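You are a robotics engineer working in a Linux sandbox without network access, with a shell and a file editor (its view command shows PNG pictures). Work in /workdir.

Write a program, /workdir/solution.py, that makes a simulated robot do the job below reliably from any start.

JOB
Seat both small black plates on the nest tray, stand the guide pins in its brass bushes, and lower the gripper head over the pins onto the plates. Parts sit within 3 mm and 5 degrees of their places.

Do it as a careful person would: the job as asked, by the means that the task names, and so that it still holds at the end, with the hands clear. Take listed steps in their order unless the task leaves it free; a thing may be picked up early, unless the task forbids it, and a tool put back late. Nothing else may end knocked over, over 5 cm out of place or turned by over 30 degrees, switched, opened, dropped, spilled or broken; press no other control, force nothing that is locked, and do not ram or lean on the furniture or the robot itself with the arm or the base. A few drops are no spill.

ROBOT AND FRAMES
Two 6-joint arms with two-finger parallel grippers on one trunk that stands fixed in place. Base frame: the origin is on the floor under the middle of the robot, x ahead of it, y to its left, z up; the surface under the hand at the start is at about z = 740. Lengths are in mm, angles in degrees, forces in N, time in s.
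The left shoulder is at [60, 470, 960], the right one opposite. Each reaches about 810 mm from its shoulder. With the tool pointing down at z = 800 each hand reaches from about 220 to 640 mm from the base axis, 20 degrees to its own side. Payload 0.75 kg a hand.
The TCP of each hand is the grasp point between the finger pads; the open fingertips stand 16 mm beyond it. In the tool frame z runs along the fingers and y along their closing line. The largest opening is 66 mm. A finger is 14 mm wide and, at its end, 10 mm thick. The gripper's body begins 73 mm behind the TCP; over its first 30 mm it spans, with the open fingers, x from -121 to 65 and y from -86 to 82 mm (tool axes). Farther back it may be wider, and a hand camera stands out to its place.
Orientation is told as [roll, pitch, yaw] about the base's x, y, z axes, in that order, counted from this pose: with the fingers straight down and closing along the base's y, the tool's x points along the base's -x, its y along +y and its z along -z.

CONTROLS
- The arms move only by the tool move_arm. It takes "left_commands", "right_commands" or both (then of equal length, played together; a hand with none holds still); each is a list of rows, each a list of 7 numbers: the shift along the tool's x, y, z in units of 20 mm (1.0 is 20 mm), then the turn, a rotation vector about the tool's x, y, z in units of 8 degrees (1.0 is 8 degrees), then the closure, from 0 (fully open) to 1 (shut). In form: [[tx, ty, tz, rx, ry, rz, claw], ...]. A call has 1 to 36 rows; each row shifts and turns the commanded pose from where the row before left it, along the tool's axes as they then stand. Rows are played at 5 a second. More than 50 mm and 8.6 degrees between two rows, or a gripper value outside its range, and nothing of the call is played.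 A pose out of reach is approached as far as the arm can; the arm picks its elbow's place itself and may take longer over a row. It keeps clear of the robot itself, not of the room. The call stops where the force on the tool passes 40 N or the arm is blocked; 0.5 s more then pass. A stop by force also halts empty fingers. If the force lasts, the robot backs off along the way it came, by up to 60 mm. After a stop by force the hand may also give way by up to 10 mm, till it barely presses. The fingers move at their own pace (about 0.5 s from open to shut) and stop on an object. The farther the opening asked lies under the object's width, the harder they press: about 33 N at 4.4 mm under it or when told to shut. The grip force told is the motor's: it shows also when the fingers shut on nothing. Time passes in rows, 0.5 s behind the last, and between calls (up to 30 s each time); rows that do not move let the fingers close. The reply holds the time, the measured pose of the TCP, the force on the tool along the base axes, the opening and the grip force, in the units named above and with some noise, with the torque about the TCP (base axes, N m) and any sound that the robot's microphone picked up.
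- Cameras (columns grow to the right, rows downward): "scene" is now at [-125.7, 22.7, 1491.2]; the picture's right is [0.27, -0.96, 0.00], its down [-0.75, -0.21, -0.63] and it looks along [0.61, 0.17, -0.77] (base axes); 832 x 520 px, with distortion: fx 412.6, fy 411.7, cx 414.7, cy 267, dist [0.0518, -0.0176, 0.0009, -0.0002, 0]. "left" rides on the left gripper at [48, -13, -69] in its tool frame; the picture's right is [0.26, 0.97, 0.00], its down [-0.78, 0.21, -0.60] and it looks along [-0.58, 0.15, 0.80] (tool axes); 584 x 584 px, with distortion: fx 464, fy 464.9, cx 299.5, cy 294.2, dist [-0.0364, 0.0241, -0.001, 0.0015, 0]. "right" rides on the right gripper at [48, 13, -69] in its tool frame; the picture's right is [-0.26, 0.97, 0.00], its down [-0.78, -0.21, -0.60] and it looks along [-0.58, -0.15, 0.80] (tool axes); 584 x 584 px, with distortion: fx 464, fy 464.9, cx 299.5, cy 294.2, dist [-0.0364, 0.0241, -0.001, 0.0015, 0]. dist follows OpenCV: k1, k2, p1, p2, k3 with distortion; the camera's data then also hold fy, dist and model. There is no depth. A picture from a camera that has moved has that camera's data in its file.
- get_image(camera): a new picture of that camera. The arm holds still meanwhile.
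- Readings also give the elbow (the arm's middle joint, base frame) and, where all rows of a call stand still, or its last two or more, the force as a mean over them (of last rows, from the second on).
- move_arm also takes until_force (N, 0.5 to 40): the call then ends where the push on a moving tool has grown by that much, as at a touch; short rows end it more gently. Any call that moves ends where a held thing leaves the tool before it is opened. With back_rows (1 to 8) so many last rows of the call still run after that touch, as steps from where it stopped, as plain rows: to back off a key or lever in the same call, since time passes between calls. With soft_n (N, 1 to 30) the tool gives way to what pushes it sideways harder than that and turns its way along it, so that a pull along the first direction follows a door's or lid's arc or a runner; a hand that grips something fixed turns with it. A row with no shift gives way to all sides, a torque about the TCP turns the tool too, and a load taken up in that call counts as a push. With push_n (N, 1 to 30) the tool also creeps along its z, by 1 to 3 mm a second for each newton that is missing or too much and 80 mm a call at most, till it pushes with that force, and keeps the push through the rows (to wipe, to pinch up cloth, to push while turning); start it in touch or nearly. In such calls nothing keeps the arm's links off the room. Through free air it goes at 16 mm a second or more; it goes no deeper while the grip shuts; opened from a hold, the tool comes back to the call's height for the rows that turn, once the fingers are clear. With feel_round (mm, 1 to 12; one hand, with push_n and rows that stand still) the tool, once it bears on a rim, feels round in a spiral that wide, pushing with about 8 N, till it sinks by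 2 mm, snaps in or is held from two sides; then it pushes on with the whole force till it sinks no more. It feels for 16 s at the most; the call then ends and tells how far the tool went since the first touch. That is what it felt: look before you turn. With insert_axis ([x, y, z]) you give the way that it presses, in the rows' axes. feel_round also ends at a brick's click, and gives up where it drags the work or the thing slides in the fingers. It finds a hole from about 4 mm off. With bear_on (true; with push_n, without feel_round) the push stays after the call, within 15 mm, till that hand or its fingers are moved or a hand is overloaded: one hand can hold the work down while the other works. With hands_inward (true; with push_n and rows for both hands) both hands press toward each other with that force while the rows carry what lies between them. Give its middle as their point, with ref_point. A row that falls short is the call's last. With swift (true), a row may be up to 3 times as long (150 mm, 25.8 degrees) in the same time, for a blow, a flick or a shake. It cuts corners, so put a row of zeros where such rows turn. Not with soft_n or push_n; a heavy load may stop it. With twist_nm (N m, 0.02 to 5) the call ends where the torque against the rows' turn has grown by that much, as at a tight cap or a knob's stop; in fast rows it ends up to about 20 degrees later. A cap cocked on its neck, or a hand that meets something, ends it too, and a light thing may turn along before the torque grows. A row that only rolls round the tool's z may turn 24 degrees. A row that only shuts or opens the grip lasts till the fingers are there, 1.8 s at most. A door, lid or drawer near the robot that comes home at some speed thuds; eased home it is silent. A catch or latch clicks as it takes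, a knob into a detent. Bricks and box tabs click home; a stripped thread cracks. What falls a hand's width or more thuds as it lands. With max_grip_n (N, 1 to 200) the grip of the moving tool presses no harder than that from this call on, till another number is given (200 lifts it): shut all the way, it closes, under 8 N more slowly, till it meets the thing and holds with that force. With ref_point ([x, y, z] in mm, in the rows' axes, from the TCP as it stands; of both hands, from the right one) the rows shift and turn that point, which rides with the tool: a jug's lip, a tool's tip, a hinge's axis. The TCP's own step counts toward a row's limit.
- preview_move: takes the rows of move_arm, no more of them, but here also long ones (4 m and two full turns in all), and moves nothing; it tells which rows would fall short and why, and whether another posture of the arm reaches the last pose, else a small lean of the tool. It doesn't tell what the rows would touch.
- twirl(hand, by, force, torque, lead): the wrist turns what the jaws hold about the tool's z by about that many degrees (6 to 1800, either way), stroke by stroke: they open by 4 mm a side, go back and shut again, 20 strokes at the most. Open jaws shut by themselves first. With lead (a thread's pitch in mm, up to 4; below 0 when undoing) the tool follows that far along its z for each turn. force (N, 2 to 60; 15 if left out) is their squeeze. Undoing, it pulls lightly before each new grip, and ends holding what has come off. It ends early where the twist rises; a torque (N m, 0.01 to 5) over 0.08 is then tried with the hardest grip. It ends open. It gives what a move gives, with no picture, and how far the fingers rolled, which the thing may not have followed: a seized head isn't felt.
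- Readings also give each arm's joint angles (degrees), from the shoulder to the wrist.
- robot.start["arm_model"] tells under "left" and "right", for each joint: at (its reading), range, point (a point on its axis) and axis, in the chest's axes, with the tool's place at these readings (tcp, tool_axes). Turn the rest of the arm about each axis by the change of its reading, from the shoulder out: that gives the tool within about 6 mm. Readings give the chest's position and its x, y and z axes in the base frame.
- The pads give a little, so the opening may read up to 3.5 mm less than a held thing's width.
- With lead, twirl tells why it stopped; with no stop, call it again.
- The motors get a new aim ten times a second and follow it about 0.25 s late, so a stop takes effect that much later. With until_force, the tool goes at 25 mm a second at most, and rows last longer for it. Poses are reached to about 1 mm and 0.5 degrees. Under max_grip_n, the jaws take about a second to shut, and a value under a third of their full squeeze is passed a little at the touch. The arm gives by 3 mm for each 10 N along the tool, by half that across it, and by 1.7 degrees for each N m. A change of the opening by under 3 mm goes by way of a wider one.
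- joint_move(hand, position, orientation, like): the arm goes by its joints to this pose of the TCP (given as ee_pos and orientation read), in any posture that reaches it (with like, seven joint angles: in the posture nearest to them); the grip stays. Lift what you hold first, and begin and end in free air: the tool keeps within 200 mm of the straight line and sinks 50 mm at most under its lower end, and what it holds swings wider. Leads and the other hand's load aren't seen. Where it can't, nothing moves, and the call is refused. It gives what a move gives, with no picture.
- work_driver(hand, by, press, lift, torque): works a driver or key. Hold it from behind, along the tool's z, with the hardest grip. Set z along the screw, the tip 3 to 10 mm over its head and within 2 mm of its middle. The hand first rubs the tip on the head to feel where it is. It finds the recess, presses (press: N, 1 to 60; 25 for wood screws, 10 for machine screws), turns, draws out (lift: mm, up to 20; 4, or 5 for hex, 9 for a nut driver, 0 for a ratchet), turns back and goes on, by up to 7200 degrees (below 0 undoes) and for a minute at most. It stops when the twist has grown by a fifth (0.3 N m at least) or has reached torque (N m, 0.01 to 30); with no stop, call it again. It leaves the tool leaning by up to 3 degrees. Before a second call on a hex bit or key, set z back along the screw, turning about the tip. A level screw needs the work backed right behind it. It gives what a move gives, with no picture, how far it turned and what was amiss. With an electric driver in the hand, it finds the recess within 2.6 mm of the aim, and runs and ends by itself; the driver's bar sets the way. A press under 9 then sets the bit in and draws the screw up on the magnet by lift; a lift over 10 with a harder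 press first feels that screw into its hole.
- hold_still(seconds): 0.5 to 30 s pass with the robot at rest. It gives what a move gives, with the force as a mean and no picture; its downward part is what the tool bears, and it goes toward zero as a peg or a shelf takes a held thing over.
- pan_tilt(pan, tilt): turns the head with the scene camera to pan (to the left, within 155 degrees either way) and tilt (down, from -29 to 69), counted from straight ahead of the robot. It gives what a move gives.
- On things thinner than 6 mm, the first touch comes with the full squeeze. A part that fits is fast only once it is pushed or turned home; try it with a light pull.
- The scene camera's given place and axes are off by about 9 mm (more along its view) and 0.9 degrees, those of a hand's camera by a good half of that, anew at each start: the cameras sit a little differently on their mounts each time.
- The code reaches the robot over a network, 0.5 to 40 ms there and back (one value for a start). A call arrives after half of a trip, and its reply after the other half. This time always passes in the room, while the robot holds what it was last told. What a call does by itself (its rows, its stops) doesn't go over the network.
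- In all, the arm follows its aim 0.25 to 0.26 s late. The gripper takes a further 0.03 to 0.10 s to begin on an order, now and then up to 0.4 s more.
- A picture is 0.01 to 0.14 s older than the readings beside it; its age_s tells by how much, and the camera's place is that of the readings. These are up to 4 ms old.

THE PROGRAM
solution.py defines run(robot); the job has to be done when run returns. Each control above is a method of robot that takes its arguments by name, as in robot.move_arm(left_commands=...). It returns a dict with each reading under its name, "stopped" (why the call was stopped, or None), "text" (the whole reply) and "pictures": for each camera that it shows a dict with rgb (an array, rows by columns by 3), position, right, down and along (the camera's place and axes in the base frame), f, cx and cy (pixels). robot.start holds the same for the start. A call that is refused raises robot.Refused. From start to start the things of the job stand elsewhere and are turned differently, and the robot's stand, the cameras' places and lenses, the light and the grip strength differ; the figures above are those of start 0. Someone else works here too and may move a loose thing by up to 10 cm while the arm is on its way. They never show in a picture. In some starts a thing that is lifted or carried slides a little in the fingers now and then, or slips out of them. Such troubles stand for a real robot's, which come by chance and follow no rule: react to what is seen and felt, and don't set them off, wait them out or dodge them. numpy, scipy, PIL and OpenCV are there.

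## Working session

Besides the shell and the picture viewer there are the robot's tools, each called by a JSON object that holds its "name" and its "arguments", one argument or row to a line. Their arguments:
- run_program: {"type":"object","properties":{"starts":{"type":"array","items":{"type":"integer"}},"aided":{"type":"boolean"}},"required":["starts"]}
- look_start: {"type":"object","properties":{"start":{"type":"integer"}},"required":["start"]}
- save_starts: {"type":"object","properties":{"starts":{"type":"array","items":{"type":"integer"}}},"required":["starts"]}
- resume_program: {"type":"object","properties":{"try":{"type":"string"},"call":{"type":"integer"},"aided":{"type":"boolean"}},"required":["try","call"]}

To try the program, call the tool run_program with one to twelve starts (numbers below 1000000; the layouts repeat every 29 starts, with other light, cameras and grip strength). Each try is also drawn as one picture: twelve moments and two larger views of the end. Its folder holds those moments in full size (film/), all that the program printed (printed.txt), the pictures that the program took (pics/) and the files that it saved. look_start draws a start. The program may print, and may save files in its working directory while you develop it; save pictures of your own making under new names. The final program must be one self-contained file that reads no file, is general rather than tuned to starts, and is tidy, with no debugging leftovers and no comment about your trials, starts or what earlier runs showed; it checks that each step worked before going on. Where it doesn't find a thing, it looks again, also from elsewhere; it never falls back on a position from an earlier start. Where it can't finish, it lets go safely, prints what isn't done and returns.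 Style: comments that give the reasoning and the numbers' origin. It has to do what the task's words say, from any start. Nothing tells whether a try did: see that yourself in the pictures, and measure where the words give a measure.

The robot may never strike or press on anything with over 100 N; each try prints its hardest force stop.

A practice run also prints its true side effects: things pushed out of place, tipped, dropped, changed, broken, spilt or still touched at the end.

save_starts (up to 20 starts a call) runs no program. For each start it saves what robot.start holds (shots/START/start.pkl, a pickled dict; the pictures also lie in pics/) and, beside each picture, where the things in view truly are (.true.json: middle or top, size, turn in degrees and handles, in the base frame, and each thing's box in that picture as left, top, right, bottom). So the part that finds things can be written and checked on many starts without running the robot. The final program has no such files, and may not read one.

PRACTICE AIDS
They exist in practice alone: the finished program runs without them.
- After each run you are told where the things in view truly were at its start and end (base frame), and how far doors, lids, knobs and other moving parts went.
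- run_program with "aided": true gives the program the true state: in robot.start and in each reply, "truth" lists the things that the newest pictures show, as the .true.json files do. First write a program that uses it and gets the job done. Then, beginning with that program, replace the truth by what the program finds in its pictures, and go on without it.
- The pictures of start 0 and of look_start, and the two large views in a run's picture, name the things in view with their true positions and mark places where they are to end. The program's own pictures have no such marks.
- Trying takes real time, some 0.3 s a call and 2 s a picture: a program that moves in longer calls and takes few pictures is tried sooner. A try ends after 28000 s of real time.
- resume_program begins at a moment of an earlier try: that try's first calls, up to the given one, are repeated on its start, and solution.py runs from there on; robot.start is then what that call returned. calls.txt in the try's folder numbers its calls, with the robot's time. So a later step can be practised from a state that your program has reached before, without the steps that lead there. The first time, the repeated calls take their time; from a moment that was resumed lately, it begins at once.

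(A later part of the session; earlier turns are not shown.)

```bash
cd /workdir && cat src/50_job.py
```

```text
# ---------------------------------------------------------------- picking up and putting down

# How far over its place a part is lined up: just clear of the boss, the bush or the pins' tops.
# The head is lined up once more before it lands, as it has 2 mm of play on the pins.
ENTRY = {PLATE: (7.0,), PIN: (26.0,), HEAD: (42.0, 6.0)}
# How much higher it arrives, since it may have slid down in the fingers on the way.
SPARE = {PLATE: 12.0, PIN: PIN_SLIDE - 3, HEAD: 22.0}
# How far it may be from its place when it is let go, and how far afterwards: sideways, in height and in tilt.
# A plate that isn't over its boss rides 1 mm high or more; a pin or the head that has entered slides on by itself.
ENTERED = {PLATE: (1.3, 0.7), PIN: (3.5, 8.0), HEAD: (1.5, 4.0)}
SEATED = {PLATE: (1.6, 1.2, 1.2), PIN: (2.8, 5.0, 3.5), HEAD: (2.6, 2.0, 1.3)}
# How far round a part that has landed on a rim feels for its place.
FEEL = {PLATE: 4.0, PIN: 9.0, HEAD: 5.0}
MOST_STEPS = 60  # five picks and five deliveries, and ample room for new grips and troubles


def sits(thing, goal):
    """Whether a part is in the place goal, whichever way round."""
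    sideways, height, tilt = SEATED[thing.shape]
    off = thing.middle - carry(goal, thing.shape.middle)
    axis, upright = (2, abs(thing.pose[2, 2])) if thing.shape is PIN else (0, thing.pose[2, 2])
    return (np.linalg.norm(off[:2]) < sideways and abs(off[2]) < height and upright > np.cos(np.radians(tilt))
            and abs(thing.pose[:3, axis] @ goal[:3, axis]) > np.cos(np.radians(4)))


def squared(T):
    """A thing's pose in the tool frame, turned about the TCP till it lies flat against the pads."""
    across = max([*T[:3, :3].T, *-T[:3, :3].T], key=lambda axis: axis[1])
    return turn(unit(np.cross(across, (0, 1, 0))) * angle(across, np.array([0, 1, 0]))) @ T


class Job(Cell):
    """Brings the parts to their places."""

    def __init__(self, robot):
        super().__init__(robot)
        self.busy, self.plan, self.stuck = self.arms["left"], None, 0
        self.tried, self.shunned = [], []  # tool poses of all picks so far, and of those that led to trouble

    def goals(self, shape):
        return [self.tray.pose @ place for place in PLACES[shape]]

    def placed(self, thing):
        return any(sits(thing, goal) for goal in self.goals(thing.shape))

    def vacant(self, shape):
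        return [goal for goal in self.goals(shape) if not any(sits(thing, goal) for thing in self.of(shape))]

    def in_the_way(self, thing, T):
        """A part that would lie on the thing, or in it, at the pose T; else None."""
        points = carry(T, thing.shape.cloud)
        for other in [other for shape in PLACES for other in self.of(shape) if other is not thing]:
            if not self.placed(other):
                top = Relief([other]).under(points, 0)
                if (top > np.maximum(points[:, 2].max() + 3, TABLE + 1)).any() or (
                        T is not thing.pose and (top > np.maximum(points[:, 2] + 3, TABLE + 1)).any()):
                    return other
            elif other.shape is HEAD and np.linalg.norm(points.mean(0) - self.tray.middle) < 110:
                return other
        return None

    def choose(self, shape):
        """The next thing to take for this step of the job, and the stance for it. Sets the plan."""
        loose, goals = [thing for thing in self.of(shape) if not self.placed(thing)], self.vacant(shape)
        if not loose:
            raise GiveUp("a %s can't be found" % shape.name)
        snap(self)  # DEV
        plans = {(thing, i): Plan(shape, goal, self.arms.values(), self.others(thing), self.origin)
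                 for thing in loose for i, goal in enumerate(goals)}
        blocked = {(thing, i): self.in_the_way(thing, thing.pose) or self.in_the_way(thing, goals[i]) for thing, i in plans}
        costs = {move: min(plan.pick(move[0].pose, regrip=False)[0], 3 * REGRIP) for move, plan in plans.items()}

        def urgency(move):
            """Pair things and places at the least cost. The harder goes first, while the tray is free to regrip on."""
            rest = sum(cost for other, cost in costs.items() if other[0] is not move[0] and other[1] != move[1])
            return round(costs[move] + rest, 3), -costs[move]

        for thing, i in sorted([move for move in plans if not blocked[move]], key=urgency):
            self.plan = plans[thing, i]
            cost, pick = self.plan.pick(thing.pose, self.shunned)
            note('PLAN', shape.name, i, cost, pick and (pick.arm.side, round(pick.grip.width), round(angle((pick.pose @ pick.grip.pose)[:3, 2], -UP)), pick.opening))  # DEV
            if pick:
                return thing, pick
        for thing in filter(None, blocked.values()):
            self.plan = Plan(thing.shape, self.goals(thing.shape)[0], self.arms.values(), self.others(thing), self.origin)
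            self.plan.direct = False
            pick = self.plan.pick(thing.pose, self.shunned)[1]
            note('CLEAR', thing.shape.name, bool(pick))  # DEV
            if pick:
                return thing, pick
        self.stuck += 1
        for thing in loose if shape is not HEAD and self.stuck % 3 else ():
            press = plans[thing, 0].slide(thing)
            note('SLIDE', press and (press.arm.side, press.slide))  # DEV
            if press:
                return thing, press
        for thing in loose:  # it may have been seen wrongly, so seek it anew
            self.things.remove(thing)
            self.look_round(self.nearest_arm(thing.middle), thing.middle)
        raise (GiveUp if self.stuck > 5 else Mishap)("no hand can bring the %s to its place" % shape.name)

    def in_block(self, pin, view):
        """A pin that stands in the block, placed by the block's edges, as it mirrors what is round it; else None."""
        for block, hole in itertools.product(self.of(BLOCK), HOLES):
            if pin.shape is PIN and np.linalg.norm(carry(block.pose @ hole, PIN.middle) - pin.middle) < 10:
                seen = refine(block, [view], (12, 6, 3, 2), (2, 2, 1, 0.3, 0.3, 1), self.others(block))
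                upright = pose(aimed(pin.pose, pin.pose[2, 2] * UP)[:3, :3]) @ shift(-PIN.middle)
                if seen.score > FAIR_SCORE[BLOCK]:
                    return Thing(PIN, shift(carry(seen.pose @ hole, PIN.middle)) @ upright, seen.score)
        return None

    def sight(self, arm, thing, T):
        """The thing as the hand sees it near the pose T. That also makes up for the arm's error in this posture."""
        view = self.picture(arm)
        seen = self.in_block(Thing(thing.shape, T), view) or either_way_up(
            Thing(thing.shape, T), [view], (16, 8, 4, 2), (3, 3, 1.5, 1.5, 1.5, 3), self.others(thing))
        keep('hover', view, [seen]); note('hover', thing.shape.name, seen.score, seen.support, 'moved', seen.middle - carry(T, thing.shape.middle), truth(thing.shape.name, seen.middle))  # DEV
        if seen.score < LEAST_SCORE[thing.shape]:
            self.doubt(thing)
            raise Mishap("the %s is no longer where it was" % thing.shape.name)
        return seen

    def pick(self, thing, stance):
        """Take a thing up, unless it turns out to lie otherwise than the stance was made for."""
        arm, grip, shape = stance.arm, stance.grip, thing.shape
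        self.busy = arm
        self.tried.append(stance.pose @ grip.pose)
        arm.open(stance.opening)
        self.travel(arm, stance.pose @ grip.pose @ shift(0, 0, -grip.approach))
        seen = self.sight(arm, thing, stance.pose)
        tool = seen.pose @ grip.pose
        if gap(tool, stance.pose @ grip.pose)[0] > 6:
            thing.pose = grounded(seen).pose
            return
        near = tool @ shift(0, 0, -grip.overlap)
        arm.line(near)
        arm.settle(near, tolerance=1.2, tries=4)
        if arm.sink(tool) and (arm.tool[2, 3] > tool[2, 3] + 1 or np.linalg.norm(arm.miss(arm.q, tool, (0, 0, 0))) > 1.5):
            arm.correct(tool, (0, 0, 0), until_force=TOUCH)
        note('down', arm.miss(arm.q, tool, (0, 0, 0)) / MISS_WEIGHTS, arm.force)  # DEV
        if stance.slide is not None:
            return self.slide(arm, thing, stance.slide)
        try:
            unseen = astray(seen, self.others(thing))  # the fingers shade such a pin's gleam
            if not unseen:
                seen = self.sight(arm, thing, seen.pose)  # someone may have moved it meanwhile
            off = arm.tool[:3, 3] - (seen.pose @ grip.pose)[:3, 3]
            if np.linalg.norm(off) < 7 and off[2] < 3.5:
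                arm.open(0)
            note('shut', arm.width, off, arm.force)  # DEV
            if not (5 if grip.rough else grip.width - 4) < arm.width < grip.width + 2.5:
                if unseen:
                    self.doubt(thing)
                raise Mishap("the fingers didn't get hold of the %s" % shape.name)
        except Mishap:
            arm.open(stance.opening)
            arm.withdraw(grip.approach)
            raise
        self.things.remove(thing)
        arm.load, arm.holding = Thing(shape, inverse(arm.tool) @ seen.pose), arm.width
        arm.load.pose[1, 3] -= (arm.load.pose @ grip.pose)[1, 3]  # the pads have brought it to their middle
        note('moment', '%.3f' % arm.moment(arm.q, arm.load))  # DEV
        height = arm.tool[2, 3]
        if arm.moment(arm.q, arm.load) > SURE_MOMENT + 0.03 and self.haul(arm):
            if grip.rough or arm.moment(arm.q, arm.load) > SURE_MOMENT:
                lying = levelled(Thing(shape, arm.tool @ arm.load.pose))
                return self.release(arm, Stance(arm, grip, lying, stance.opening, 0))
            height = arm.tool[2, 3]
        arm.lift(max(height + (1.5 if shape is PIN else 1) * LIFT, arm.tool[2, 3]))

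    def slide(self, arm, thing, way):
        """Draw a thing along under the fingertips, pressed just hard enough to hold, and see where it has got to."""
        begin = arm.tool  # DEV
        arm.line(shift(way) @ arm.tool, step=5, push_n=7)
        note('slid', arm.tool[:3, 3] - begin[:3, 3], arm.force)  # DEV
        arm.lift(arm.tool[2, 3] + LIFT)
        arm.open(OPENING)
        self.things.remove(thing)
        self.look_round(arm, thing.middle + way)

    def haul(self, arm):
        """Draw a load that is too far out for the shoulder in along the bench. Returns whether there was a way.

        If the load is hemmed in, the elbow lifts it out first.
        """
        for height in arm.tool[2, 3] + np.array([0, LIFT, 1.6 * LIFT]):
            arm.lift(height)
            self.check_load(arm)
            way = Ways(arm, self.relief()).haul()
            if way:
                aside, path = way
                begin, end = path[0], path[-1]  # DEV
                note('HAUL', aside[0] - arm.q[0], begin[:3, 3] - arm.tool[:3, 3], numbers(end @ inverse(begin))[5], end[:3, 3] - begin[:3, 3], '%.3f' % arm.moment(arm.solve(end, slack=8), arm.load))  # DEV
                if not (arm.swing(aside, step=20) and arm.line(path[0], step=5)
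                        and arm.play([arm.solve(T, slack=4) for T in path])):
                    raise Mishap("the %s caught on something" % arm.load.shape.name)
                note('hauled', arm.miss(arm.q, end, (0, 0, 0)) / MISS_WEIGHTS, arm.force)  # DEV
                self.check_load(arm)
                return True
        return False

    def check_load(self, arm):
        """Measure how the load lies in the fingers, as it may have slid. Returns the view."""
        view = self.picture(arm)
        if arm.lost():
            raise Mishap("the %s slipped out of the fingers" % arm.load.shape.name)
        own = view.at(arm.mount)
        own.uncover()
        hand, shape = [Thing(fingers(arm.width)[0], np.eye(4))], arm.load.shape

        # A pin's edges are too faint to overrule the pose that it was gripped in, or to show a slide along its axis.
        def fitted(T):
            spread = (1, 0.5, 1, 0.5, 1.5, 0.5) if shape is PIN else (4, 0.8, 4, 1.5, 5, 1.5)
            return refine(Thing(shape, T), [own], (24, 12, 6, 3), spread, hand)

        seen = fitted(arm.load.pose)
        first = seen.score  # DEV
        if shape is not PIN and seen.score < max(arm.load.score - 0.06, FAIR_SCORE[shape] + 0.1):
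            down = unit(arm.tool[2, :3] * (-1, 0, -1))
            guesses = [shift(slide * down) @ shift(0, 0, 8) @ turn(0, tilt, 0) @ shift(0, 0, -8) @ T
                       for T in (arm.load.pose, squared(arm.load.pose)) for tilt in (0, 10, -10, 22, -22, 36, -36)
                       for slide in ((0, 6) if shape is PLATE else (0, 8, 16, 26, 38))]
            best = max(map(fitted, guesses), key=lambda thing: thing.score)
            seen = best if best.score > seen.score + 0.04 else seen
        keep('held', own, [seen]); note('held', first, seen.score, seen.support, 'w', arm.width, numbers(seen.pose @ inverse(arm.load.pose)), carry(arm.tool, seen.middle), truth(seen.shape.name, carry(arm.tool, seen.middle)))  # DEV
        arm.load = seen
        return view

    def deliver(self, arm):
        """Carry the load to its goal or to a spot for a new grip, as it now lies in the fingers."""
        self.check_load(arm)
        shape = arm.load.shape
        crooked = gap(arm.load.pose, squared(arm.load.pose))[1] > 5
        rough = shape is not PIN and (crooked or arm.load.score < FAIR_SCORE[shape])
        stance = self.plan.put((arm, Grip(shape, inverse(arm.load.pose), arm.width + 2, rough=rough)), drops=(0, 4))
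        if stance is None:
            self.set_down(arm)
            raise Mishap("the %s couldn't be brought to its place as it was held" % shape.name)
        note('PUT', stance.final, stance.cost, stance.opening, carry(stance.pose, shape.middle) - self.tray.pose[:3, 3])  # DEV
        heights = ENTRY[shape] if stance.final else (8.0,)
        above = shift((heights[0] + SPARE[shape]) * UP) @ stance.pose @ stance.grip.pose
        self.travel(arm, above)
        for _ in range(5 if shape is PIN else 3):
            view = self.check_load(arm)
            if max(gap(arm.load.pose @ stance.grip.pose, np.eye(4))) > 5:
                return
            goal = self.tray_error(view, [Thing(shape, arm.tool @ arm.load.pose)]) @ stance.pose
            ready = self.gauge(arm, goal) if shape is PIN and stance.final else True
            if ready and self.lower(arm, goal, heights, stance.final):
                return self.release(arm, stance)
            arm.lift(above[2, 3])
        self.plan.direct = False
        raise Mishap("the %s doesn't go in" % shape.name)

    def tray_error(self, view, also=()):
        """What turns a true pose near the tray into the one at which this view has it."""
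        tray = refine(self.tray, [view], (12, 6, 3, 2), (1.5, 1.5, 1.5, 0.3, 0.3, 0.3), self.things + list(also))
        keep('tray', view, [tray, *also]); note('tray', tray.score, tray.support, numbers(inverse(self.tray.pose) @ tray.pose))  # DEV
        return tray.pose @ inverse(self.tray.pose) if tray.score > 0.45 and tray.support > 15 else np.eye(4)

    def gauge(self, arm, goal):
        """Find out how far a pin has slid, by setting its foot on the tray's base beside the bush.

        Returns False if it had to be gripped anew, as that grip has yet to be gauged.
        """
        tool = goal @ inverse(arm.load.pose)
        inward = 5 * unit((self.tray.middle - goal[:3, 3]) * (1, 1, 0))  # to the middle of the free part
        aside = min((shift(inward + x * self.tray.pose[:3, 0]) @ tool for x in (-35, 35)),
                    key=lambda T: np.linalg.norm(T[:3, 3] - SHOULDER[arm.side]))
        arm.line(shift((arm.tool[2, 3] - tool[2, 3]) * UP) @ aside, step=10)
        arm.feel(1)
        slide, held = arm.tool[2, 3] - tool[2, 3], arm.load.pose
        arm.load.pose = shift(-slide * arm.tool[2, :3]) @ held
        note('gauge', slide, arm.miss(arm.q, aside, (0, 0, 0)) / MISS_WEIGHTS, arm.force)  # DEV
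        if slide > 12:  # held near its top, it would swing aside on the bush's rim
            self.regrip(arm, shift((carry(arm.tool, arm.load.middle) - carry(goal, PIN.middle)) * (1, 1, 0)) @ goal, held)
            return False
        arm.lift(arm.tool[2, 3] + ENTRY[PIN][0] + 6)
        return True

    def regrip(self, arm, T, held):
        """Let a pin stand on its foot near the pose T, which sets it upright, and take it again as it was held."""
        arm.open(28)
        view = self.picture(arm)
        seen = refine(Thing(PIN, T), [view], (24, 12, 6, 3), (3, 3, 0.5, 0.3, 0.3, 0.3), self.others(None))
        keep('stood', view, [seen]); note('stood', seen.score, seen.support, seen.middle - carry(T, PIN.middle), seen.middle, truth('pin', seen.middle))  # DEV
        T = seen.pose if seen.score > FAIR_SCORE[PIN] else T
        tool = T @ inverse(held)
        arm.settle(shift((arm.tool[2, 3] - tool[2, 3]) * UP) @ tool, tolerance=1.2, tries=4)
        arm.sink(tool)
        arm.open(0)
        if arm.lost():
            raise Mishap("the pin fell over")
        arm.load.pose = inverse(arm.tool) @ T
        arm.load.pose[1, 3] -= arm.load.middle[1]

    def lower(self, arm, goal, heights, final):
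        """Let the load down onto a pose, lining it up at these heights. Returns whether it has got there."""
        shape = arm.load.shape
        sideways, height = ENTERED[shape] if final else (np.inf, 8.0)
        arm.line(shift(heights[0] * UP) @ goal @ inverse(arm.load.pose), step=10)
        for begin, end in [*zip(heights, heights[1:])] + [(heights[-1], -3.0)] * 3:
            if begin < heights[0]:  # the pins may have turned the head in the fingers, and it would wedge
                self.check_load(arm)
            tool = goal @ inverse(arm.load.pose)
            ends = carry(arm.load.pose, [(0, 0, 0), (0, 0, PIN_LENGTH if shape is PIN else 0)])
            foot = min(ends, key=lambda end: carry(tool, end)[2])
            arm.settle(shift(begin * UP) @ tool, foot)
            note('near', arm.miss(arm.q, tool, foot) / MISS_WEIGHTS, arm.force)  # DEV
            if not (final and shape is PIN):  # a firm touch would lever a pin over in the fingers
                arm.sink(shift(end * UP) @ tool, foot)
            off = carry(arm.tool, foot) - carry(tool, foot)
            aside, enough = np.linalg.norm(off[:2]), end + 6 if end > 0 else height
            note('down', arm.miss(arm.q, tool, foot) / MISS_WEIGHTS, arm.force)  # DEV
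            if final and off[2] > enough and aside < sideways and not arm.lost():  # in line, yet on a rim
                arm.feel(FEEL[shape])
                off = carry(arm.tool, foot) - carry(tool, foot)
                aside = np.linalg.norm(off[:2]) - FEEL[shape] / 2
                note('FELT', arm.miss(arm.q, tool, foot) / MISS_WEIGHTS, arm.force)  # DEV
            if arm.lost() or off[2] > enough and (aside < sideways or end > 0):
                return False
            if end < 0 and aside < sideways:
                return True
        return False

    def release(self, arm, stance):
        """Let go, back away, and see where the thing has come to rest."""
        shape = arm.load.shape
        arm.open(stance.opening)
        arm.load = None
        self.things.append(Thing(shape, stance.pose))
        arm.withdraw(stance.grip.approach)
        view = self.picture(arm)
        thing, view = self.things[-1], view.at(inverse(self.tray_error(view)) @ view.camera)
        seen = refit(thing, [view], (16, 8, 4, 2), (2, 2, 3, 1.5, 1.5, 3), self.others(thing))
        keep('after', view, [seen]); note('after', seen.score, seen.support, seen.middle - thing.middle, 'tilt', angle(seen.pose[:3, 2], stance.pose[:3, 2]), sits(seen, stance.pose), truth(shape.name, seen.middle))  # DEV
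        if not (stance.final and sits(seen, stance.pose)):
            thing.pose = grounded(seen).pose
        if seen.score < FAIR_SCORE[shape]:
            self.things.remove(thing)
            raise Mishap("the %s isn't where it was put" % shape.name)
        if stance.final and not sits(seen, stance.pose):
            raise Mishap("the %s doesn't sit in its place" % shape.name)
        if not self.plan.direct:  # something was amiss on the tray
            self.look_round(arm, self.tray.middle)

    def set_down(self, arm):
        """Put the load down just as it is held: on the nearest free part of the bench, or else where it is."""
        relief = self.relief()
        low = shift(0, 0, TABLE - carry(arm.tool, arm.cloud)[:, 2].min()) @ arm.tool
        spots = [shift(*(spot - low[:3, 3])[:2]) @ low for spot in self.origin + lattice((-30, -260, 0), (260, 160, 0), 20)]
        for T in sorted(spots, key=lambda T: gap(T, low)[0]):
            free = relief.clearance(carry(T, arm.cloud), 20) > -0.5
            if free and all(arm.solve(shift(z * UP) @ T) is not None for z in (0, 30)):
                with contextlib.suppress(Mishap):
                    self.travel(arm, shift(30 * UP) @ T)
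                break
        path = [arm.q]  # the shoulder alone can lower the hand from any posture
        while relief.clearance(carry(arm.forward(path[-1]), arm.cloud), 0) > -3 and len(path) < 100:
            path.append(path[-1] + (0, 0.4, 0, 0, -0.4, 0))
        arm.play(path, until_force=TOUCH)
        arm.open(min(arm.width + 16, OPENING))
        arm.load = None
        arm.withdraw(60)

    def recover(self, again):
        """Get clear after a mishap and look at what it has done. If it has happened again, begin with a new grip."""
        arm = self.busy
        arm.rest()
        if arm.lost():
            arm.load = None
        if arm.load and again:
            self.set_down(arm)
        if arm.load:
            arm.lift(arm.tool[2, 3] + 20)
        else:
            spot = arm.tool[:3, 3]
            arm.lift(spot[2] + 20)
            arm.open(OPENING)
            self.look_round(arm, spot)

    def undone(self):
        return [shape for shape in PLACES if self.vacant(shape)]

    def work(self):
        """Do the steps in their order, each time the first that isn't done, till a last look finds all in place."""
        trouble, troubles = None, collections.Counter()
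        for _ in range(MOST_STEPS):
            try:
                if trouble:
                    self.recover(troubles[trouble] % 2 == 0)
                    trouble = None
                if self.busy.load:
                    self.deliver(self.busy)
                elif self.undone():
                    self.pick(*self.choose(self.undone()[0]))
                else:
                    self.busy.open(OPENING)
                    self.look_round(self.busy, self.tray.middle)
                    if not self.undone():
                        return
            except (Mishap, self.robot.Refused) as mishap:
                print("Trouble: %s." % mishap)
                note('MISHAP', str(mishap))  # DEV
                trouble = str(mishap)
                troubles[trouble] += 1
                self.shunned += self.tried[-1:]
                if troubles[trouble] > 6:
                    break
        raise GiveUp("too much has gone wrong")

    def clear_away(self):
        """Set down what is still held, and take the hands out of the way."""
        if self.busy.load:
            self.set_down(self.busy)
        for arm in self.arms.values():
            self.travel(arm, PARKED[arm.side])


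def run(robot):
    job = Job(robot)
    try:
        for arm in job.arms.values():
            arm.swing(arm.solve(PARKED[arm.side]))
        job.find_tray()
        job.search(job.calibrate())
        job.work()
        print("The plates are seated, the pins stand in the bushes, and the head rests on the plates.")
    except (GiveUp, Mishap, robot.Refused) as reason:
        undone = job.undone() if job.tray else PLACES
        print("Stopped because %s. Not in place: %s." % (reason, ", ".join(shape.name for shape in undone)))
    try:
        if job.tray:
            job.clear_away()
    except (Mishap, robot.Refused) as reason:
        print("The hands aren't parked: %s." % reason)
```

```bash
cd /workdir && cat src/40_cell.py src/17z_find.py
```

```text
# ---------------------------------------------------------------- looking, and calibrating on the tray

# Out to the sides, where an idle arm is out of the other's way and of the scene camera's.
PARKED = {"left": shift(330, 520, 1020) @ tool_axes(10), "right": shift(330, -520, 1020) @ tool_axes(-10)}
# Things may have been moved unseen, so an empty hand travels above the tallest of them, a standing pin.
HEADROOM = 120.0
# The tray is seen from these sides: azimuth from the arm's own, lean, distance.
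TRAY_VIEWS = [(-140, -30, 300), (-35, -5, 210), (0, 20, 250), (35, 10, 420), (70, -20, 330), (140, -35, 360)]
# From where the tray first stands: spots whose views overlap on the mat behind and to the right of it.
SURVEY_SPOTS = {"left": [(130, 50), (300, 40), (280, -60), (150, -140), (30, -200)],
                "right": [(230, -140), (230, -260), (110, -300), (0, -280)]}
WORK_AREA = np.array([(-120, -460, -4), (440, 220, 96)])
COUNTS = {HEAD: 1, PLATE: 2, CASE: 2, BLOCK: 1, REST: 1, STAND: 1, PIN: 2}
# The share of its edges that a thing shows at least where it truly is. A pin mirrors what is round it.
FAIR_SCORE = {TRAY: 0.55, PLATE: 0.7, PIN: 0.45, HEAD: 0.62, **{shape: 0.65 for shape in (CASE, BLOCK, REST, STAND)}}
# Under this share a known thing counts as gone. The mat's print alone can bear out a third of a pin's edges.
LEAST_SCORE = {shape: max(score - 0.1, 0.45) for shape, score in FAIR_SCORE.items()}


class Cell:
    """The robot, and what it knows of the bench."""

    def __init__(self, robot):
        self.robot = robot
        self.arms = {side: Arm(robot, side) for side in SHOULDER}
        self.tray, self.things = None, []
        self.origin = None  # where the tray first stands
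        self.doubted = []  # things that weren't there when a hand came close

    def relief(self, without=None):
        return Relief(self.others(without), furniture(self.origin))

    def nearest_arm(self, spot):
        return self.arms["left" if spot[1] > 0 else "right"]

    def picture(self, arm):
        arm.rest()
        view = View(self.robot.get_image(camera=arm.side)["pictures"][arm.side], np.eye(4))
        view.arm, view.reading, view.width = arm, arm.reading, arm.width
        return self.aim(view)

    @staticmethod
    def aim(view):
        """Give a hand's view its camera pose and finger mask from the arm's present calibration."""
        view.camera = view.arm.eye(view.reading)
        view.uncover()
        for finger in fingers(view.width)[0].solids:
            view.cover(carry(inverse(view.arm.mount), finger.corners))
        return view

    def travel(self, arm, goal):
        """Move a hand to a pose by a free way. A load is carried low, so that it can't fall far."""
        for other in self.arms.values():
            if other is not arm and gap(other.tool, PARKED[other.side])[0] > 80 and goal is not PARKED[arm.side]:
                self.travel(other, PARKED[other.side])
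        end, relief, floor = arm.solve(goal, slack=8), self.relief(), 0 if arm.load else HEADROOM
        way = end is not None and (Ways(arm, relief).route(end, floor) or Ways(arm, relief, MOST_MOMENT).route(end, floor))
        if not way:
            raise Mishap("the %s arm finds no free way" % arm.side)
        for q in way:
            if not arm.swing(q):
                raise Mishap("the %s arm was stopped on its way: %s" % (arm.side, arm.stopped))

    def viewpoint(self, arm, target, distance, azimuth, lean):
        """The free tool pose nearest to these wishes that shows target clear of the fingers."""
        relief, cloud = self.relief(), np.vstack([HAND_POINTS, finger_points(OPENING)])
        sight = carry(pose(arm.mount[:3, :3]), unit(np.array([0, -0.22, 1])))
        azimuth += heading(target - SHOULDER[arm.side])
        wishes = itertools.product(range(-180, 180, 10), range(-45, 46, 5), (1, 1.2, 1.5, 1.9))
        for spin, tilt, far in sorted(wishes, key=lambda w: 0.3 * abs(w[0]) + abs(w[1] - lean) + 100 * w[2]):
            axes = tool_axes(azimuth + spin, tilt)
            T = shift(target - carry(axes, arm.mount[:3, 3] + sight * distance * far)) @ axes
            q = arm.solve(T)
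            easy = q is not None and abs(q[3]) < 60 and q[2] > 32
            if easy and relief.clearance(arm_points(arm, q, cloud), 24, HEADROOM) > 25:
                return T
        return None

    def look(self, arm, target, distance, azimuth=0.0, lean=-10.0):
        """A list with the hand's view of target; empty if it can't be seen from anywhere."""
        T = self.viewpoint(arm, np.array(target, float), distance, azimuth, lean)
        if T is None:
            return []
        self.travel(arm, T)
        return [self.picture(arm)]

    def find_tray(self):
        """Find the tray roughly with the scene camera, which is up to 3 cm off on the bench."""
        for pan, tilt in ((3, 50), (20, 55), (-15, 55), (10, 42)):
            self.robot.pan_tilt(pan=pan, tilt=tilt)
            shot = self.robot.get_image(camera="scene")["pictures"]["scene"]
            axes = Rotation.from_matrix(np.array([shot["right"], shot["down"], shot["along"]]).T).as_matrix()
            view = View(shot, pose(axes, shot["position"]))
            edges = EdgeMap([view], (220, -300, TABLE - 12), (620, 400, TABLE + 52))
            guesses = edges.search(TRAY, [shift(0, 0, TABLE + dz) for dz in (-16, 0, 16)], 5, yaws=(-90, 90))
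            best = max((refine(guess, [view], (4, 2.5), (15, 15, 15, 2, 2, 5)) for guess in guesses),
                       key=lambda thing: thing.score)
            if best.score > 0.55:
                eye, middle = view.camera[:3, 3], best.middle
                place = eye + (middle - eye) * (TABLE + TRAY.middle[2] - eye[2]) / (middle[2] - eye[2])
                self.origin = np.array([*place[:2], TABLE])
                self.tray = Thing(TRAY, shift(self.origin) @ turn(0, 0, heading(best.pose[:3, 0])))
                return
        raise GiveUp("the nest tray was not found")

    def sight_tray(self, view):
        """The camera's pose in the tray's frame, and its covariance; None if the tray doesn't show well."""
        middle, yaw = self.tray.middle, heading(self.tray.pose[:3, 0])
        edges = EdgeMap([view], middle - (70, 70, 45), middle + (70, 70, 65))
        guesses = edges.search(TRAY, [shift(0, 0, TABLE + dz) for dz in range(-40, 41, 8)], 3, (yaw - 10, yaw + 12))
        fits = [refine(guess, [view], (12, 6, 3, 2), (20, 20, 20, 5, 5, 5)) for guess in guesses]
        best = max(fits, key=lambda thing: thing.score, default=None)
        if best is None or best.score < 0.7 or best.support < 150:
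            return None
        _, covariance = fit(TRAY, [view], lambda x: [inverse(view.camera @ nudge(x)) @ best.pose],
                            (20, 20, 20, 5, 5, 5), (2,))
        return inverse(best.pose) @ view.camera, covariance

    def sight_fingers(self, arm, views):
        """The camera's mount as the open fingers show it, and its covariance."""
        bare = [copy.copy(view) for view in views]
        for view in bare:
            view.uncover()
        shape = fingers(np.mean([view.width for view in views]))[1]
        x, covariance = fit(shape, bare, lambda x: [inverse(arm.mount @ nudge(x))] * len(bare),
                            (4, 4, 4, 0.5, 0.5, 0.5), (20, 10, 5, 2.5))
        return arm.mount @ nudge(x), covariance

    def adjust(self, sightings, mounts):
        """Solve for the arms' errors and the tray's pose, which lies flat on the bench."""
        spread = np.r_[20, 20, 0.3, 0.02, 0.02, 2, Linkage.ERRORS, Linkage.ERRORS]
        noise = np.diag([0.4, 0.4, 0.4, 0.08, 0.08, 0.08]) ** 2  # readings come in tenths of a degree
        level = shift(*self.tray.pose[:2, 3], TABLE) @ turn(0, 0, heading(self.tray.pose[:3, 0]))

        def weighed(seen, covariance, expected):
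            miss = np.linalg.solve(np.linalg.cholesky(covariance + noise), numbers(inverse(seen) @ expected))
            return miss / (1 + miss @ miss / 25) ** 0.35  # a sighting that is far out counts little

        def misses(x):
            self.tray = Thing(TRAY, level @ nudge(x[:6]))
            for arm, errors in zip(self.arms.values(), x[6:].reshape(2, -1)):
                arm.tune(errors)
            return np.concatenate(
                [weighed(self.tray.pose @ camera, covariance, arm.eye(reading))
                 for arm, reading, camera, covariance in sightings]
                + [weighed(*mounts[arm], arm.mount) for arm in mounts] + [x / spread])

        guess = np.concatenate([np.zeros(6)] + [arm.errors for arm in self.arms.values()])
        misses(least_squares(misses, guess, x_scale=spread, ftol=1e-4).x)
        self.origin = np.array([*self.tray.pose[:2, 3], TABLE])

    def calibrate(self):
        """See the tray from several sides with each hand. Returns the views."""
        views, sightings, mounts = [], [], {}
        for arm in self.arms.values():
            own, seen = [], 0
            for attempt, (azimuth, lean, distance) in enumerate(TRAY_VIEWS * 2):
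                if attempt >= len(TRAY_VIEWS) and seen >= 5:
                    break
                for view in self.look(arm, self.tray.middle, distance, azimuth + 20 * (attempt // 6), lean):
                    own.append(view)
                    sighting = self.sight_tray(view)
                    if sighting:
                        seen += 1
                        sightings.append((arm, view.reading, *sighting))
                        self.adjust(sightings, mounts)
            if seen < 3:
                raise GiveUp("the %s hand's camera doesn't see the tray well enough" % arm.side)
            mounts[arm] = self.sight_fingers(arm, own)
            self.adjust(sightings, mounts)
            views += own + self.overlook(arm)
        return [self.aim(view) for view in views]

    def overlook(self, arm, azimuth=0.0):
        """Views of the work area on the arm's side.

        The camera looks ahead of the fingers, so far spots are seen steeply only with the hand turned round.
        """
        views = []
        for i, spot in enumerate(SURVEY_SPOTS[arm.side]):
            target = self.origin + (*spot, 0)
            far = np.linalg.norm((target - SHOULDER[arm.side])[:2]) > 560
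            views += self.look(arm, target, 370, azimuth + (-1) ** i * (150 if far else 25), -35 if far else -15)
        return views

    def of(self, shape):
        return [thing for thing in self.things if thing.shape is shape]

    def others(self, thing):
        return [other for other in self.things + [self.tray] if other is not thing]

    def doubt(self, thing):
        self.things.remove(thing)
        self.doubted.append(thing)

    def follow_tray(self, views, edges):
        """The tray is loose, and may have been nudged or moved with what is on it."""
        back = inverse(self.tray.pose)
        riders = [thing for thing in self.things if (np.abs(carry(back, thing.middle)) < TRAY.corners.max(0))[:2].all()]

        def fitted(guess):
            near, cover = showing(guess, views), [Thing(thing.shape, guess.pose @ back @ thing.pose) for thing in riders]
            return refine(guess, near, (12, 6, 3, 2), (6, 6, 1, 0.2, 0.2, 3), cover) if near else Thing(TRAY, guess.pose)

        seen = fitted(self.tray)
        note('  check tray', seen.score, seen.support, numbers(inverse(self.tray.pose) @ seen.pose))  # DEV
        if seen.score < FAIR_SCORE[TRAY]:
            seen = max(map(fitted, edges.search(TRAY, [shift(0, 0, TABLE)], 5, (-90, 90))), key=lambda tray: tray.score)
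            note('  sought tray', seen.score, seen.support, numbers(inverse(self.tray.pose) @ seen.pose))  # DEV
        x, y, _, _, _, yaw = numbers(back @ seen.pose)
        moved = math.hypot(x, y, 1.5 * yaw) > 1.3  # beyond the arms' errors
        if moved and seen.score > FAIR_SCORE[TRAY] and seen.support > 150:
            move = self.tray.pose @ nudge((x, y, 0, 0, 0, yaw)) @ back
            note('TRAY MOVED', x, y, yaw)  # DEV
            for thing in riders + [self.tray]:
                thing.pose = move @ thing.pose

    def survey(self, views, least):
        """Bring the list of things up to date: check the known ones in these views, and seek the rest.

        A part has to score at least so much.
        """
        area = self.origin + WORK_AREA
        edges = EdgeMap(views, *area)
        self.follow_tray(views, edges)
        for thing in list(self.things):
            best = showing(thing, views)
            if best:
                there = refit(thing, best, (3, 2), (1, 1, 1, 0.7, 0.7, 1), self.others(thing))
                near = refit(thing, best, (8, 4, 2), (3, 3, 2, 2, 2, 3), self.others(thing))
                note('  check', thing.shape.name, there.score, near.score, near.support, numbers(inverse(thing.pose) @ near.pose))  # DEV
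                if near.support > 40 and max(there.score, near.score) < LEAST_SCORE[thing.shape]:
                    self.things.remove(thing)
                elif near.support > 40 and near.score > there.score + 0.15:
                    thing.pose = grounded(near).pose
        for thing in self.others(None):
            edges.erase(thing)

        def guesses(shape, rests):
            if shape in rests:
                yield from edges.search(shape, rests[shape], 12)
            elif shape is PIN and rests is ODD_RESTS:  # last of all, when what it may rest on is known
                yield from pin_guesses(views, *area, self.others(None))

        for rests, shape in itertools.product((RESTS, ODD_RESTS), COUNTS):
            while len(self.of(shape)) < COUNTS[shape]:
                needed = least if shape in PLACES else FAIR_SCORE[shape]
                found = (self.find_at_home(shape, views)
                         or find(guesses(shape, rests), views, self.others(None), self.doubted, needed))
                if found is None:
                    break
                note('  found', shape.name, found.score, found.middle, numbers(found.pose)[3:], truth(shape.name, found.middle))  # DEV
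                self.things.append(grounded(found))
                edges.erase(found)

    def find_at_home(self, shape, views):
        """A part not yet known that is in its place on the tray, or a pin in the block; else None."""
        for home in homes(shape, self.others(None)):
            part = Thing(shape, home)
            if showing(part, views) and all(np.linalg.norm(part.middle - known.middle) > 15 for known in self.of(shape)):
                part = refine(part, showing(part, views), (4, 2), (1, 1, 1, 1, 1, 1), self.others(None))
                note('  home?', shape.name, part.score, part.support, part.middle)  # DEV
                if part.score > FAIR_SCORE[shape]:
                    return part
        return None

    def missing(self):
        return [shape.name for shape in PLACES if len(self.of(shape)) < COUNTS[shape]]

    def search(self, views):
        """Survey these views, and as long as a part is missing look the whole bench over from new sides.

        The more views there are, the less chance a mistaken find has, so the less is asked of a true one.
        """
        self.survey(views, 0.75)
        for azimuth, least in ((0, 0.68), (60, 0.63), (-60, 0.58)):
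            if self.missing():
                for arm in self.arms.values():
                    views = views + self.look(arm, self.tray.middle, 380, azimuth) + self.overlook(arm, azimuth + 15)
                self.survey(views, least)

    def look_round(self, arm, spot):
        """Find out anew what lies round a spot on the bench."""
        spot = (*spot[:2], TABLE + 20)
        self.search([view for azimuth, lean in ((-35, -15), (35, -15), (150, -30))
                     for view in self.look(arm, spot, 340, azimuth, lean)])


# ---------------------------------------------------------------- finding things

def resting(shape, height, about_x=0.0, about_y=0.0):
    """A shape's pose with its middle at a height over the bench, and tilted."""
    return shift(0, 0, TABLE + height) @ turn(about_x, about_y, 0) @ shift(-shape.middle)


# How each thing may lie. A plate may be propped on a rib or a case by its end or by its side.
RESTS = {
    HEAD: [resting(HEAD, 45.4), resting(HEAD, 49, 0, 5), resting(HEAD, 53), resting(HEAD, 20, 90)],
    PLATE: [resting(PLATE, z) for z in (4, 20)] + [resting(PLATE, 12, 0, 11), resting(PLATE, 16, 0, 17),
                                                   resting(PLATE, 13, 21), resting(PLATE, 8, 8)],
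    **{shape: [shift(0, 0, TABLE)] for shape in (BLOCK, CASE, REST, STAND)}}
# And after a fall: anyhow on the tray or on other things.
ODD_RESTS = {
    HEAD: [resting(HEAD, z, *tilt) for z in (24, 32, 40, 50, 58)
           for tilt in ((90, 0), (70, 0), (110, 0), (90, 10), (90, -10))]
    + [resting(HEAD, z, *tilt) for z in (52, 60, 68, 76, 82) for tilt in ((0, 0), (0, 12), (20, 0))],
    PLATE: [resting(PLATE, z, *tilt) for z in range(12, 45, 4) for tilt in ((0, 0), (0, 10), (0, 22), (15, 0), (35, 0))]}


def grounded(thing):
    """The thing, raised if its fit has sunk it into the bench."""
    thing.pose = shift(0, 0, max(TABLE - thing.corners[:, 2].min(), 0)) @ thing.pose
    return thing


def homes(shape, things):
    """The poses in which these things house a part: its places on the tray, and for a pin the block's holes."""
    return ([tray.pose @ place for tray in things if tray.shape is TRAY for place in PLACES.get(shape, ())]
            + [block.pose @ hole for block in things if block.shape is BLOCK and shape is PIN for hole in HOLES])


def astray(thing, others):
    """Whether it is a pin that is neither in the block nor in a bush."""
    return thing.shape is PIN and all(np.linalg.norm(carry(home, PIN.middle) - thing.middle) > 10
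                                      for home in homes(PIN, others))


def refit(thing, views, reaches, spread, others):
    """Like refine, but a pin that is astray is fitted by its gleam."""
    return refine_pin(thing, views, others) if astray(thing, others) else refine(thing, views, reaches, spread, others)


def either_way_up(thing, views, reaches, spread, others):
    """Like refit. A plate has one outline from both sides, so if it fits poorly it is tried the other way up.

    The top's bevel passes poorly for the underside's rim, but that rim passes well for the bevel, so
    upside down gets a head start. In doubt the plate stays as it was thought to be.
    """
    fits = [refit(thing, views, reaches, spread, others)]
    if thing.shape is PLATE and fits[0].score < 0.86:
        fits.append(refine(Thing(PLATE, thing.pose @ FLIP), views, reaches, spread, others))
    return max(fits, key=lambda found: found.score + 0.035 * (found.pose[2, 2] < 0) + 0.02 * (found is fits[0]))


def showing(thing, views, most=5):
    """The views that show a thing best: much of it, and from near."""
    shares = [view.shows(view.project(thing.corners)).mean() for view in views]
    worth = [share / np.linalg.norm(view.camera[:3, 3] - thing.middle) for share, view in zip(shares, views)]
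    return [views[i] for i in np.argsort(worth)[::-1] if shares[i] > 0.4][:most]


def find(guesses, views, others, doubted, least):
    """The thing that fits the views best, or None if no guess leads to one that scores at least so much.

    It takes a higher score where a find has just proved false, and in mid-air once the things to lie on
    are known: the stand's base looks like a plate.
    """
    best, ground = None, any(other.shape is STAND for other in others) and Relief(others)
    for guess in guesses:
        near = showing(guess, views)
        if least < 0.85 and near:
            spread = (6, 6, 4, 8, 8, 6) if guess.shape in PLACES else (6, 6, 1, 0.3, 0.3, 6)
            found = either_way_up(guess, near, (8, 4, 2), spread, others)
            sunk = min(other.shape.distance(carry(inverse(other.pose), found.cloud)) for other in others) < -5
            sights = unit(found.middle - [view.camera[:3, 3] for view in near])  # along these it can't be told from another
            same = [other for other in others + doubted if other.shape is guess.shape
                    and np.linalg.norm(np.cross(sights, other.middle - found.middle), axis=1).max() < 8]
            afloat = ground and np.abs(found.cloud[:, 2] - ground.under(found.cloud, 2)).min() > 6
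            merit = found.score - 0.12 * len(same) - 0.2 * afloat
            if merit > least and found.support > 80 and not sunk and all(other in doubted for other in same):
                best, least = found, merit
    return best
```

```bash
cd /workdir && cat t111.py; echo ------; cat fallen.py; echo ------; cat replay.py; echo ------; cat lib.py; echo -----; cat src/dev_rec.py; echo ----; cat t101.py
```

```text
from fallen import *
import multiprocessing as mp
def one(i):
    n,V,O,origin,tr=get(i); out=[]
    for k,g in enumerate(list(pin_guesses(V,*(origin+WORK_AREA),O))[8:]):
        near=showing(g,V)
        if near:
            f=refine_pin(g,near,O); d=min([np.linalg.norm(c-f.middle) for c,t in tr],default=99)
            if f.score>0.42: out.append('%s#%d %s %.2f/%d'%('TRUE%.0f'%d if d<15 else 'g',k,f.middle.round().astype(int),f.score,f.support))
    return '%d %s: '%(i,n)+'; '.join(out)
if __name__=='__main__':
    with mp.Pool(2) as p: print(*p.map(one,range(len(DATA)),1),sep='\n')
------
from lib import *
def fat(s):
    v=View.__new__(View); v.rgb,v.focal,v.centre,v.clear,v.camera=s; v.size=np.array(v.rgb.shape[1::-1]); v.smooth=cv2.GaussianBlur(v.rgb.astype('f4'),(0,0),.7); return v
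DATA=pickle.load(open('/tmp/fallen.pkl','rb'))
def get(i):
    n,V,O,origin,tr=DATA[i]; return n,[fat(v) for v in V],[Thing(SHAPES[k],T) for k,T in O],origin,tr
def patch(v,c,r=62,size=130):
    u,w=v.project(c); h=r*v.focal[0]/np.linalg.norm(v.camera[:3,3]-c); s=size/2/h
    return cv2.warpAffine(v.rgb[...,::-1].copy(),np.array([[s,0,size/2-s*u],[0,s,size/2-s*w]]),(size,size),flags=cv2.INTER_CUBIC)
------
from lib import *
import json
START=pickle.load(open(glob.glob('/workdir/shots/*/start.pkl')[0],'rb'))
def rview(n,job,k,width=66.0):
    f=glob.glob(rundir(n)+'/pics/%03d_*.png'%k)[0]; side=f[:-4].split('_')[-1]
    shot=json.load(open(f[:-3]+'json')); shot['rgb']=cv2.imread(f)[...,::-1].copy()
    if side=='scene': return shot
    v=View(shot,np.eye(4)); a=v.arm=job.arms[side]; v.width=width; v.k=k
    v.reading=a.given.solve(given(shot)@inverse(a.given_mount),slack=40); return job.aim(v)
def numbers_of(n): return sorted(int(os.path.basename(f)[:3]) for f in glob.glob(rundir(n)+'/pics/*.png') if '000_' not in f)
def calibrated(n,tray,last):
    job=Job(Fake(START)); job.origin=np.array([*tray,TABLE]); job.tray=Thing(TRAY,shift(job.origin)); f=rundir(n)+'/cal.pkl'
    K=[k for k in numbers_of(n)[1:] if k<=last]
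    if os.path.exists(f):
        tp,A=pickle.load(open(f,'rb')); job.tray=Thing(TRAY,tp); job.origin=np.array([*tp[:2,3],TABLE])
        for s,a in job.arms.items(): a.tune(A[s])
    else:
        S,M=[],{}
        for side,arm in job.arms.items():
            own=[v for v in (rview(n,job,k) for k in K) if v.arm is arm][:6]
            for v in own:
                s=job.sight_tray(job.aim(v))
                if s: S.append((arm,v.reading,*s)); job.adjust(S,M)
            M[arm]=job.sight_fingers(arm,own); job.adjust(S,M)
        print(len(S),'sightings'); savecal(job,f)
    return job,[rview(n,job,k) for k in K]
------
import glob,pickle,sys
for _f in sorted(glob.glob('/workdir/src/[0-9]*.py')): exec(compile(open(_f).read(),_f,'exec'))
np.set_printoptions(suppress=True,precision=2,linewidth=190)
def load(n): return pickle.load(open(glob.glob(f'/workdir/runs/{int(n):03d}_*/rec.pkl')[0],'rb'))
def rq(r,h): return np.delete(np.array(r[h+'_joint angles'],float),2)
def grid(T,cols,out='/workdir/v/a.png'):
    H=max(t.shape[0] for t in T);W=max(t.shape[1] for t in T)
    T=[np.pad(t,((0,H-t.shape[0]),(0,W-t.shape[1]),(0,0))) for t in T]
    while len(T)%cols: T.append(T[0]*0)
    cv2.imwrite(out,np.vstack([np.hstack(T[i:i+cols]) for i in range(0,len(T),cols)]))
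def pics(n):
    "list of (camera, shot, last reply, truth)"
    out=[];L=load(n);last=L[0][2]
    for name,k,r in L[1:]:
        if name=='get_image': out.append((k['camera'],r['pictures'][k['camera']],last,r.get('truth')))
        elif 'left_ee_pos' in r: last=r
    return out
def given(shot): return pose(Rotation.from_matrix(np.array([shot['right'],shot['down'],shot['along']]).T).as_matrix(),shot['position'])
def draw(view,things,s=1.5,crop=None,mask=False,others=True):
    im=view.rgb[...,::-1].copy()
    if mask: im[view.clear==0,2]=120
    im=cv2.resize(im,None,fx=s,fy=s,interpolation=cv2.INTER_CUBIC); A=[]
    for t in things:
        P,uv,n,off,cl=view.match(t.shape,inverse(view.camera)@t.pose,2.0,[o for o in things if o is not t] if others else ()); A+=list(uv); off=np.where(cl>0,abs(off),9).min(1)
        for p,o in zip(uv,off): cv2.circle(im,tuple(np.round(((p+.5)*s-.5)*16).astype(int)),int(12+s*3),(0,0,255) if abs(o)<1 else (255,255,0),-1,cv2.LINE_AA,4)
    if crop and len(A):
        a=np.maximum(np.min(A,0)-crop,0)*s;b=(np.max(A,0)+crop)*s; im=im[int(a[1]):int(b[1]),int(a[0]):int(b[0])]
    return im
import os
def rundir(n):
    n=str(n); return glob.glob('/workdir/runs/%03d_start%s'%(int(n.split('.')[0]),n.split('.')[1] if '.' in n else '*'))[0]
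def load(n,name='rec'):
    d=rundir(n); return pickle.loads(b''.join(open(f,'rb').read() for f in sorted(glob.glob(d+'/'+name+'.p*'))))
class Fake:
    def __init__(s,start): s.start=start
def views_of(n,cell):
    V=[]; tr={}
    for t in load(n)[0][2].get('truth',[]): tr[(t['name'],tuple(t['centre']))]=t
    for cam,shot,r,truth in pics(n):
        for t in truth or []: tr[(t['name'],tuple(t['centre']))]=t
        if cam=='scene': cell.scene=View(shot,given(shot)); continue
        v=View(shot,np.eye(4)); v.arm=cell.arms[cam]; v.reading=rq(r,cam); v.width=r[cam+'_gripper_width']; V.append(cell.aim(v))
    return V,list(tr.values())
def survey(n):
    "cell with the run's calibration, its hand views, truth"
    L=load(n); cell=Cell(Fake(L[0][2])); tp,A=pickle.load(open(rundir(n)+'/cal.pkl','rb')); cell.tray=Thing(TRAY,tp); cell.origin=np.array([*tp[:2,3],TABLE])
    for s,a in cell.arms.items(): a.tune(A[s])
    return (cell,*views_of(n,cell))
def savecal(cell,f='cal.pkl'): pickle.dump((cell.tray.pose,{s:a.errors for s,a in cell.arms.items()}),open(f,'wb'))
SETS=['12.0']+['13.%d'%s for s in(1,9,10,12,13,20,23,24,26)]
SHAPES={s.name:s for s in (TRAY,PLATE,PIN,HEAD,BLOCK,CASE,REST,STAND)}
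def state(n,call):
    "job as it was at the last snapshot up to a call"
    L=load(n); job=Job(Fake(L[0][2])); tp,A=pickle.load(open(rundir(n)+'/cal.pkl','rb'))
    for s,a in job.arms.items(): a.tune(A[s])
    c,tp,TH=[s for s in pickle.load(open(rundir(n)+'/snap.pkl','rb')) if s[0]<=call][-1]
    job.tray=Thing(TRAY,tp); job.origin=np.array([*tp[:2,3],TABLE]); job.things=[Thing(SHAPES[k],T) for k,T in TH]; return job
def note(*a):
    if os.environ.get('V'): print(*a)
def keep(*a): pass
def snap(*a): pass
def truth(*a): pass
def views_between(n,job,a,b):
    L=load(n); V=[]
    for c in range(a,b+1):
        name,k,r=L[c]
        if name=='get_image' and k['camera']!='scene':
            cam=k['camera']; v=View(r['pictures'][cam],np.eye(4)); v.arm=job.arms[cam]; v.reading=rq(L[c-1][2],cam); v.width=L[c-1][2][cam+'_gripper_width']; V.append(job.aim(v))
    return V
-----


# ---- DEV ONLY
import pickle as _pickle, time as _time, traceback as _tb
np.set_printoptions(suppress=True,precision=1,linewidth=170)
_R=[None]; _EV=[]; _CELL=[]
_init=Cell.__init__
def _i(s,*a): _init(s,*a); _CELL.append(s)
Cell.__init__=_i
def note(*a):
    with open('log.txt','a') as f: print('[%d]'%(len(_R[0].log)-1 if _R[0] else 0),*[('%.2f'%x if isinstance(x,(float,np.floating)) else x) for x in a],file=f)
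def keep(tag,view,things):
    "remember a view with the things fitted in it"
    _EV.append((tag,len(_R[0].log)-1,view.rgb,view.focal,view.centre,view.clear,view.camera,[(t.shape.name,t.pose) for t in things]))
_SN=[]
def snap(c): _SN.append((len(_R[0].log)-1,c.tray.pose,[(t.shape.name,t.pose) for t in c.things]))
def truth(name,near):
    for n,k,r in _R[0].log[::-1]:
        if 'truth' in r and (n=='get_image'):
            c=[t for t in r['truth'] if name in t['name'] and t['name']!='pin block' and 'centre' in t]
            if not c: return None
            t=min(c,key=lambda t:np.linalg.norm(np.array(t['centre'])-near)); return t['centre'],t['yaw'],t['tilt']
class Rec:
    def __init__(s,robot): s.r=robot; s.start=robot.start; s.Refused=robot.Refused; s.log=[('start',{},robot.start)]
    def __getattr__(s,n):
        def f(**k):
            r=getattr(s.r,n)(**k); s.log.append((n,k,r))
            if r.get('stopped'): note('STOPPED',r['stopped'][11:75])
            return r
        return f
_run=run
def run(robot):
    r=_R[0]=Rec(robot)
    try: _run(r)
    except Exception: note('CRASH',_tb.format_exc()); print('CRASH',_tb.format_exc()[-150:])
    if _CELL and _CELL[0].tray: _pickle.dump((_CELL[0].tray.pose,{s:a.errors for s,a in _CELL[0].arms.items()}),open('cal.pkl','wb'))
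    for name,data in (('rec',r.log),('ev',_EV)):
        b=_pickle.dumps(data)
        for i in range(0,len(b),30000000): open('%s.part%02d'%(name,i//30000000),'wb').write(b[i:i+30000000])
    _pickle.dump(_SN,open('snap.pkl','wb'))
    print('calls',len(r.log),'pics',sum(l[0]=='get_image' for l in r.log),'cpu',round(_time.process_time()))
----
from lib import *
import re,multiprocessing as mp
def evview(e):
    tag,c,rgb,f,ce,clear,cam,TH=e
    v=View.__new__(View); v.rgb,v.focal,v.centre,v.clear,v.camera=rgb,f,ce,clear,cam; v.size=np.array(rgb.shape[1::-1]); v.smooth=cv2.GaussianBlur(rgb.astype('f4'),(0,0),.7); return v
def one(d):
    n='%d.%s'%(int(d[5:8]),d.split('start')[1]); log=open(d+'/log.txt').read(); out=[]
    try: EV=load(n,'ev')
    except Exception: return out
    for e in EV:
        if e[0]=='hover' and e[7][0][0]=='plate':
            m=re.search(r'\[%d\] hover plate (\S+) .*\(\[(.*)\], \S+, (\d+)\)'%e[1],log)
            if not m or float(m.group(1))<0.55: continue
            T=e[7][0][1]; 
            if np.linalg.norm(np.array(eval(m.group(2)))-carry(T,PLATE.middle))>20: continue
            out.append((n,int(m.group(3))>90,e))
    return out
if __name__=='__main__':
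    D=[d for d in sorted(glob.glob('runs/0[234]*_start*')) if int(d[5:8])>=26 and os.path.exists(d+'/log.txt')]
    R=sum(map(one,D),[]); print(len(R),sum(r[1] for r in R)); pickle.dump(R,open('/tmp/hov.pkl','wb'))
```

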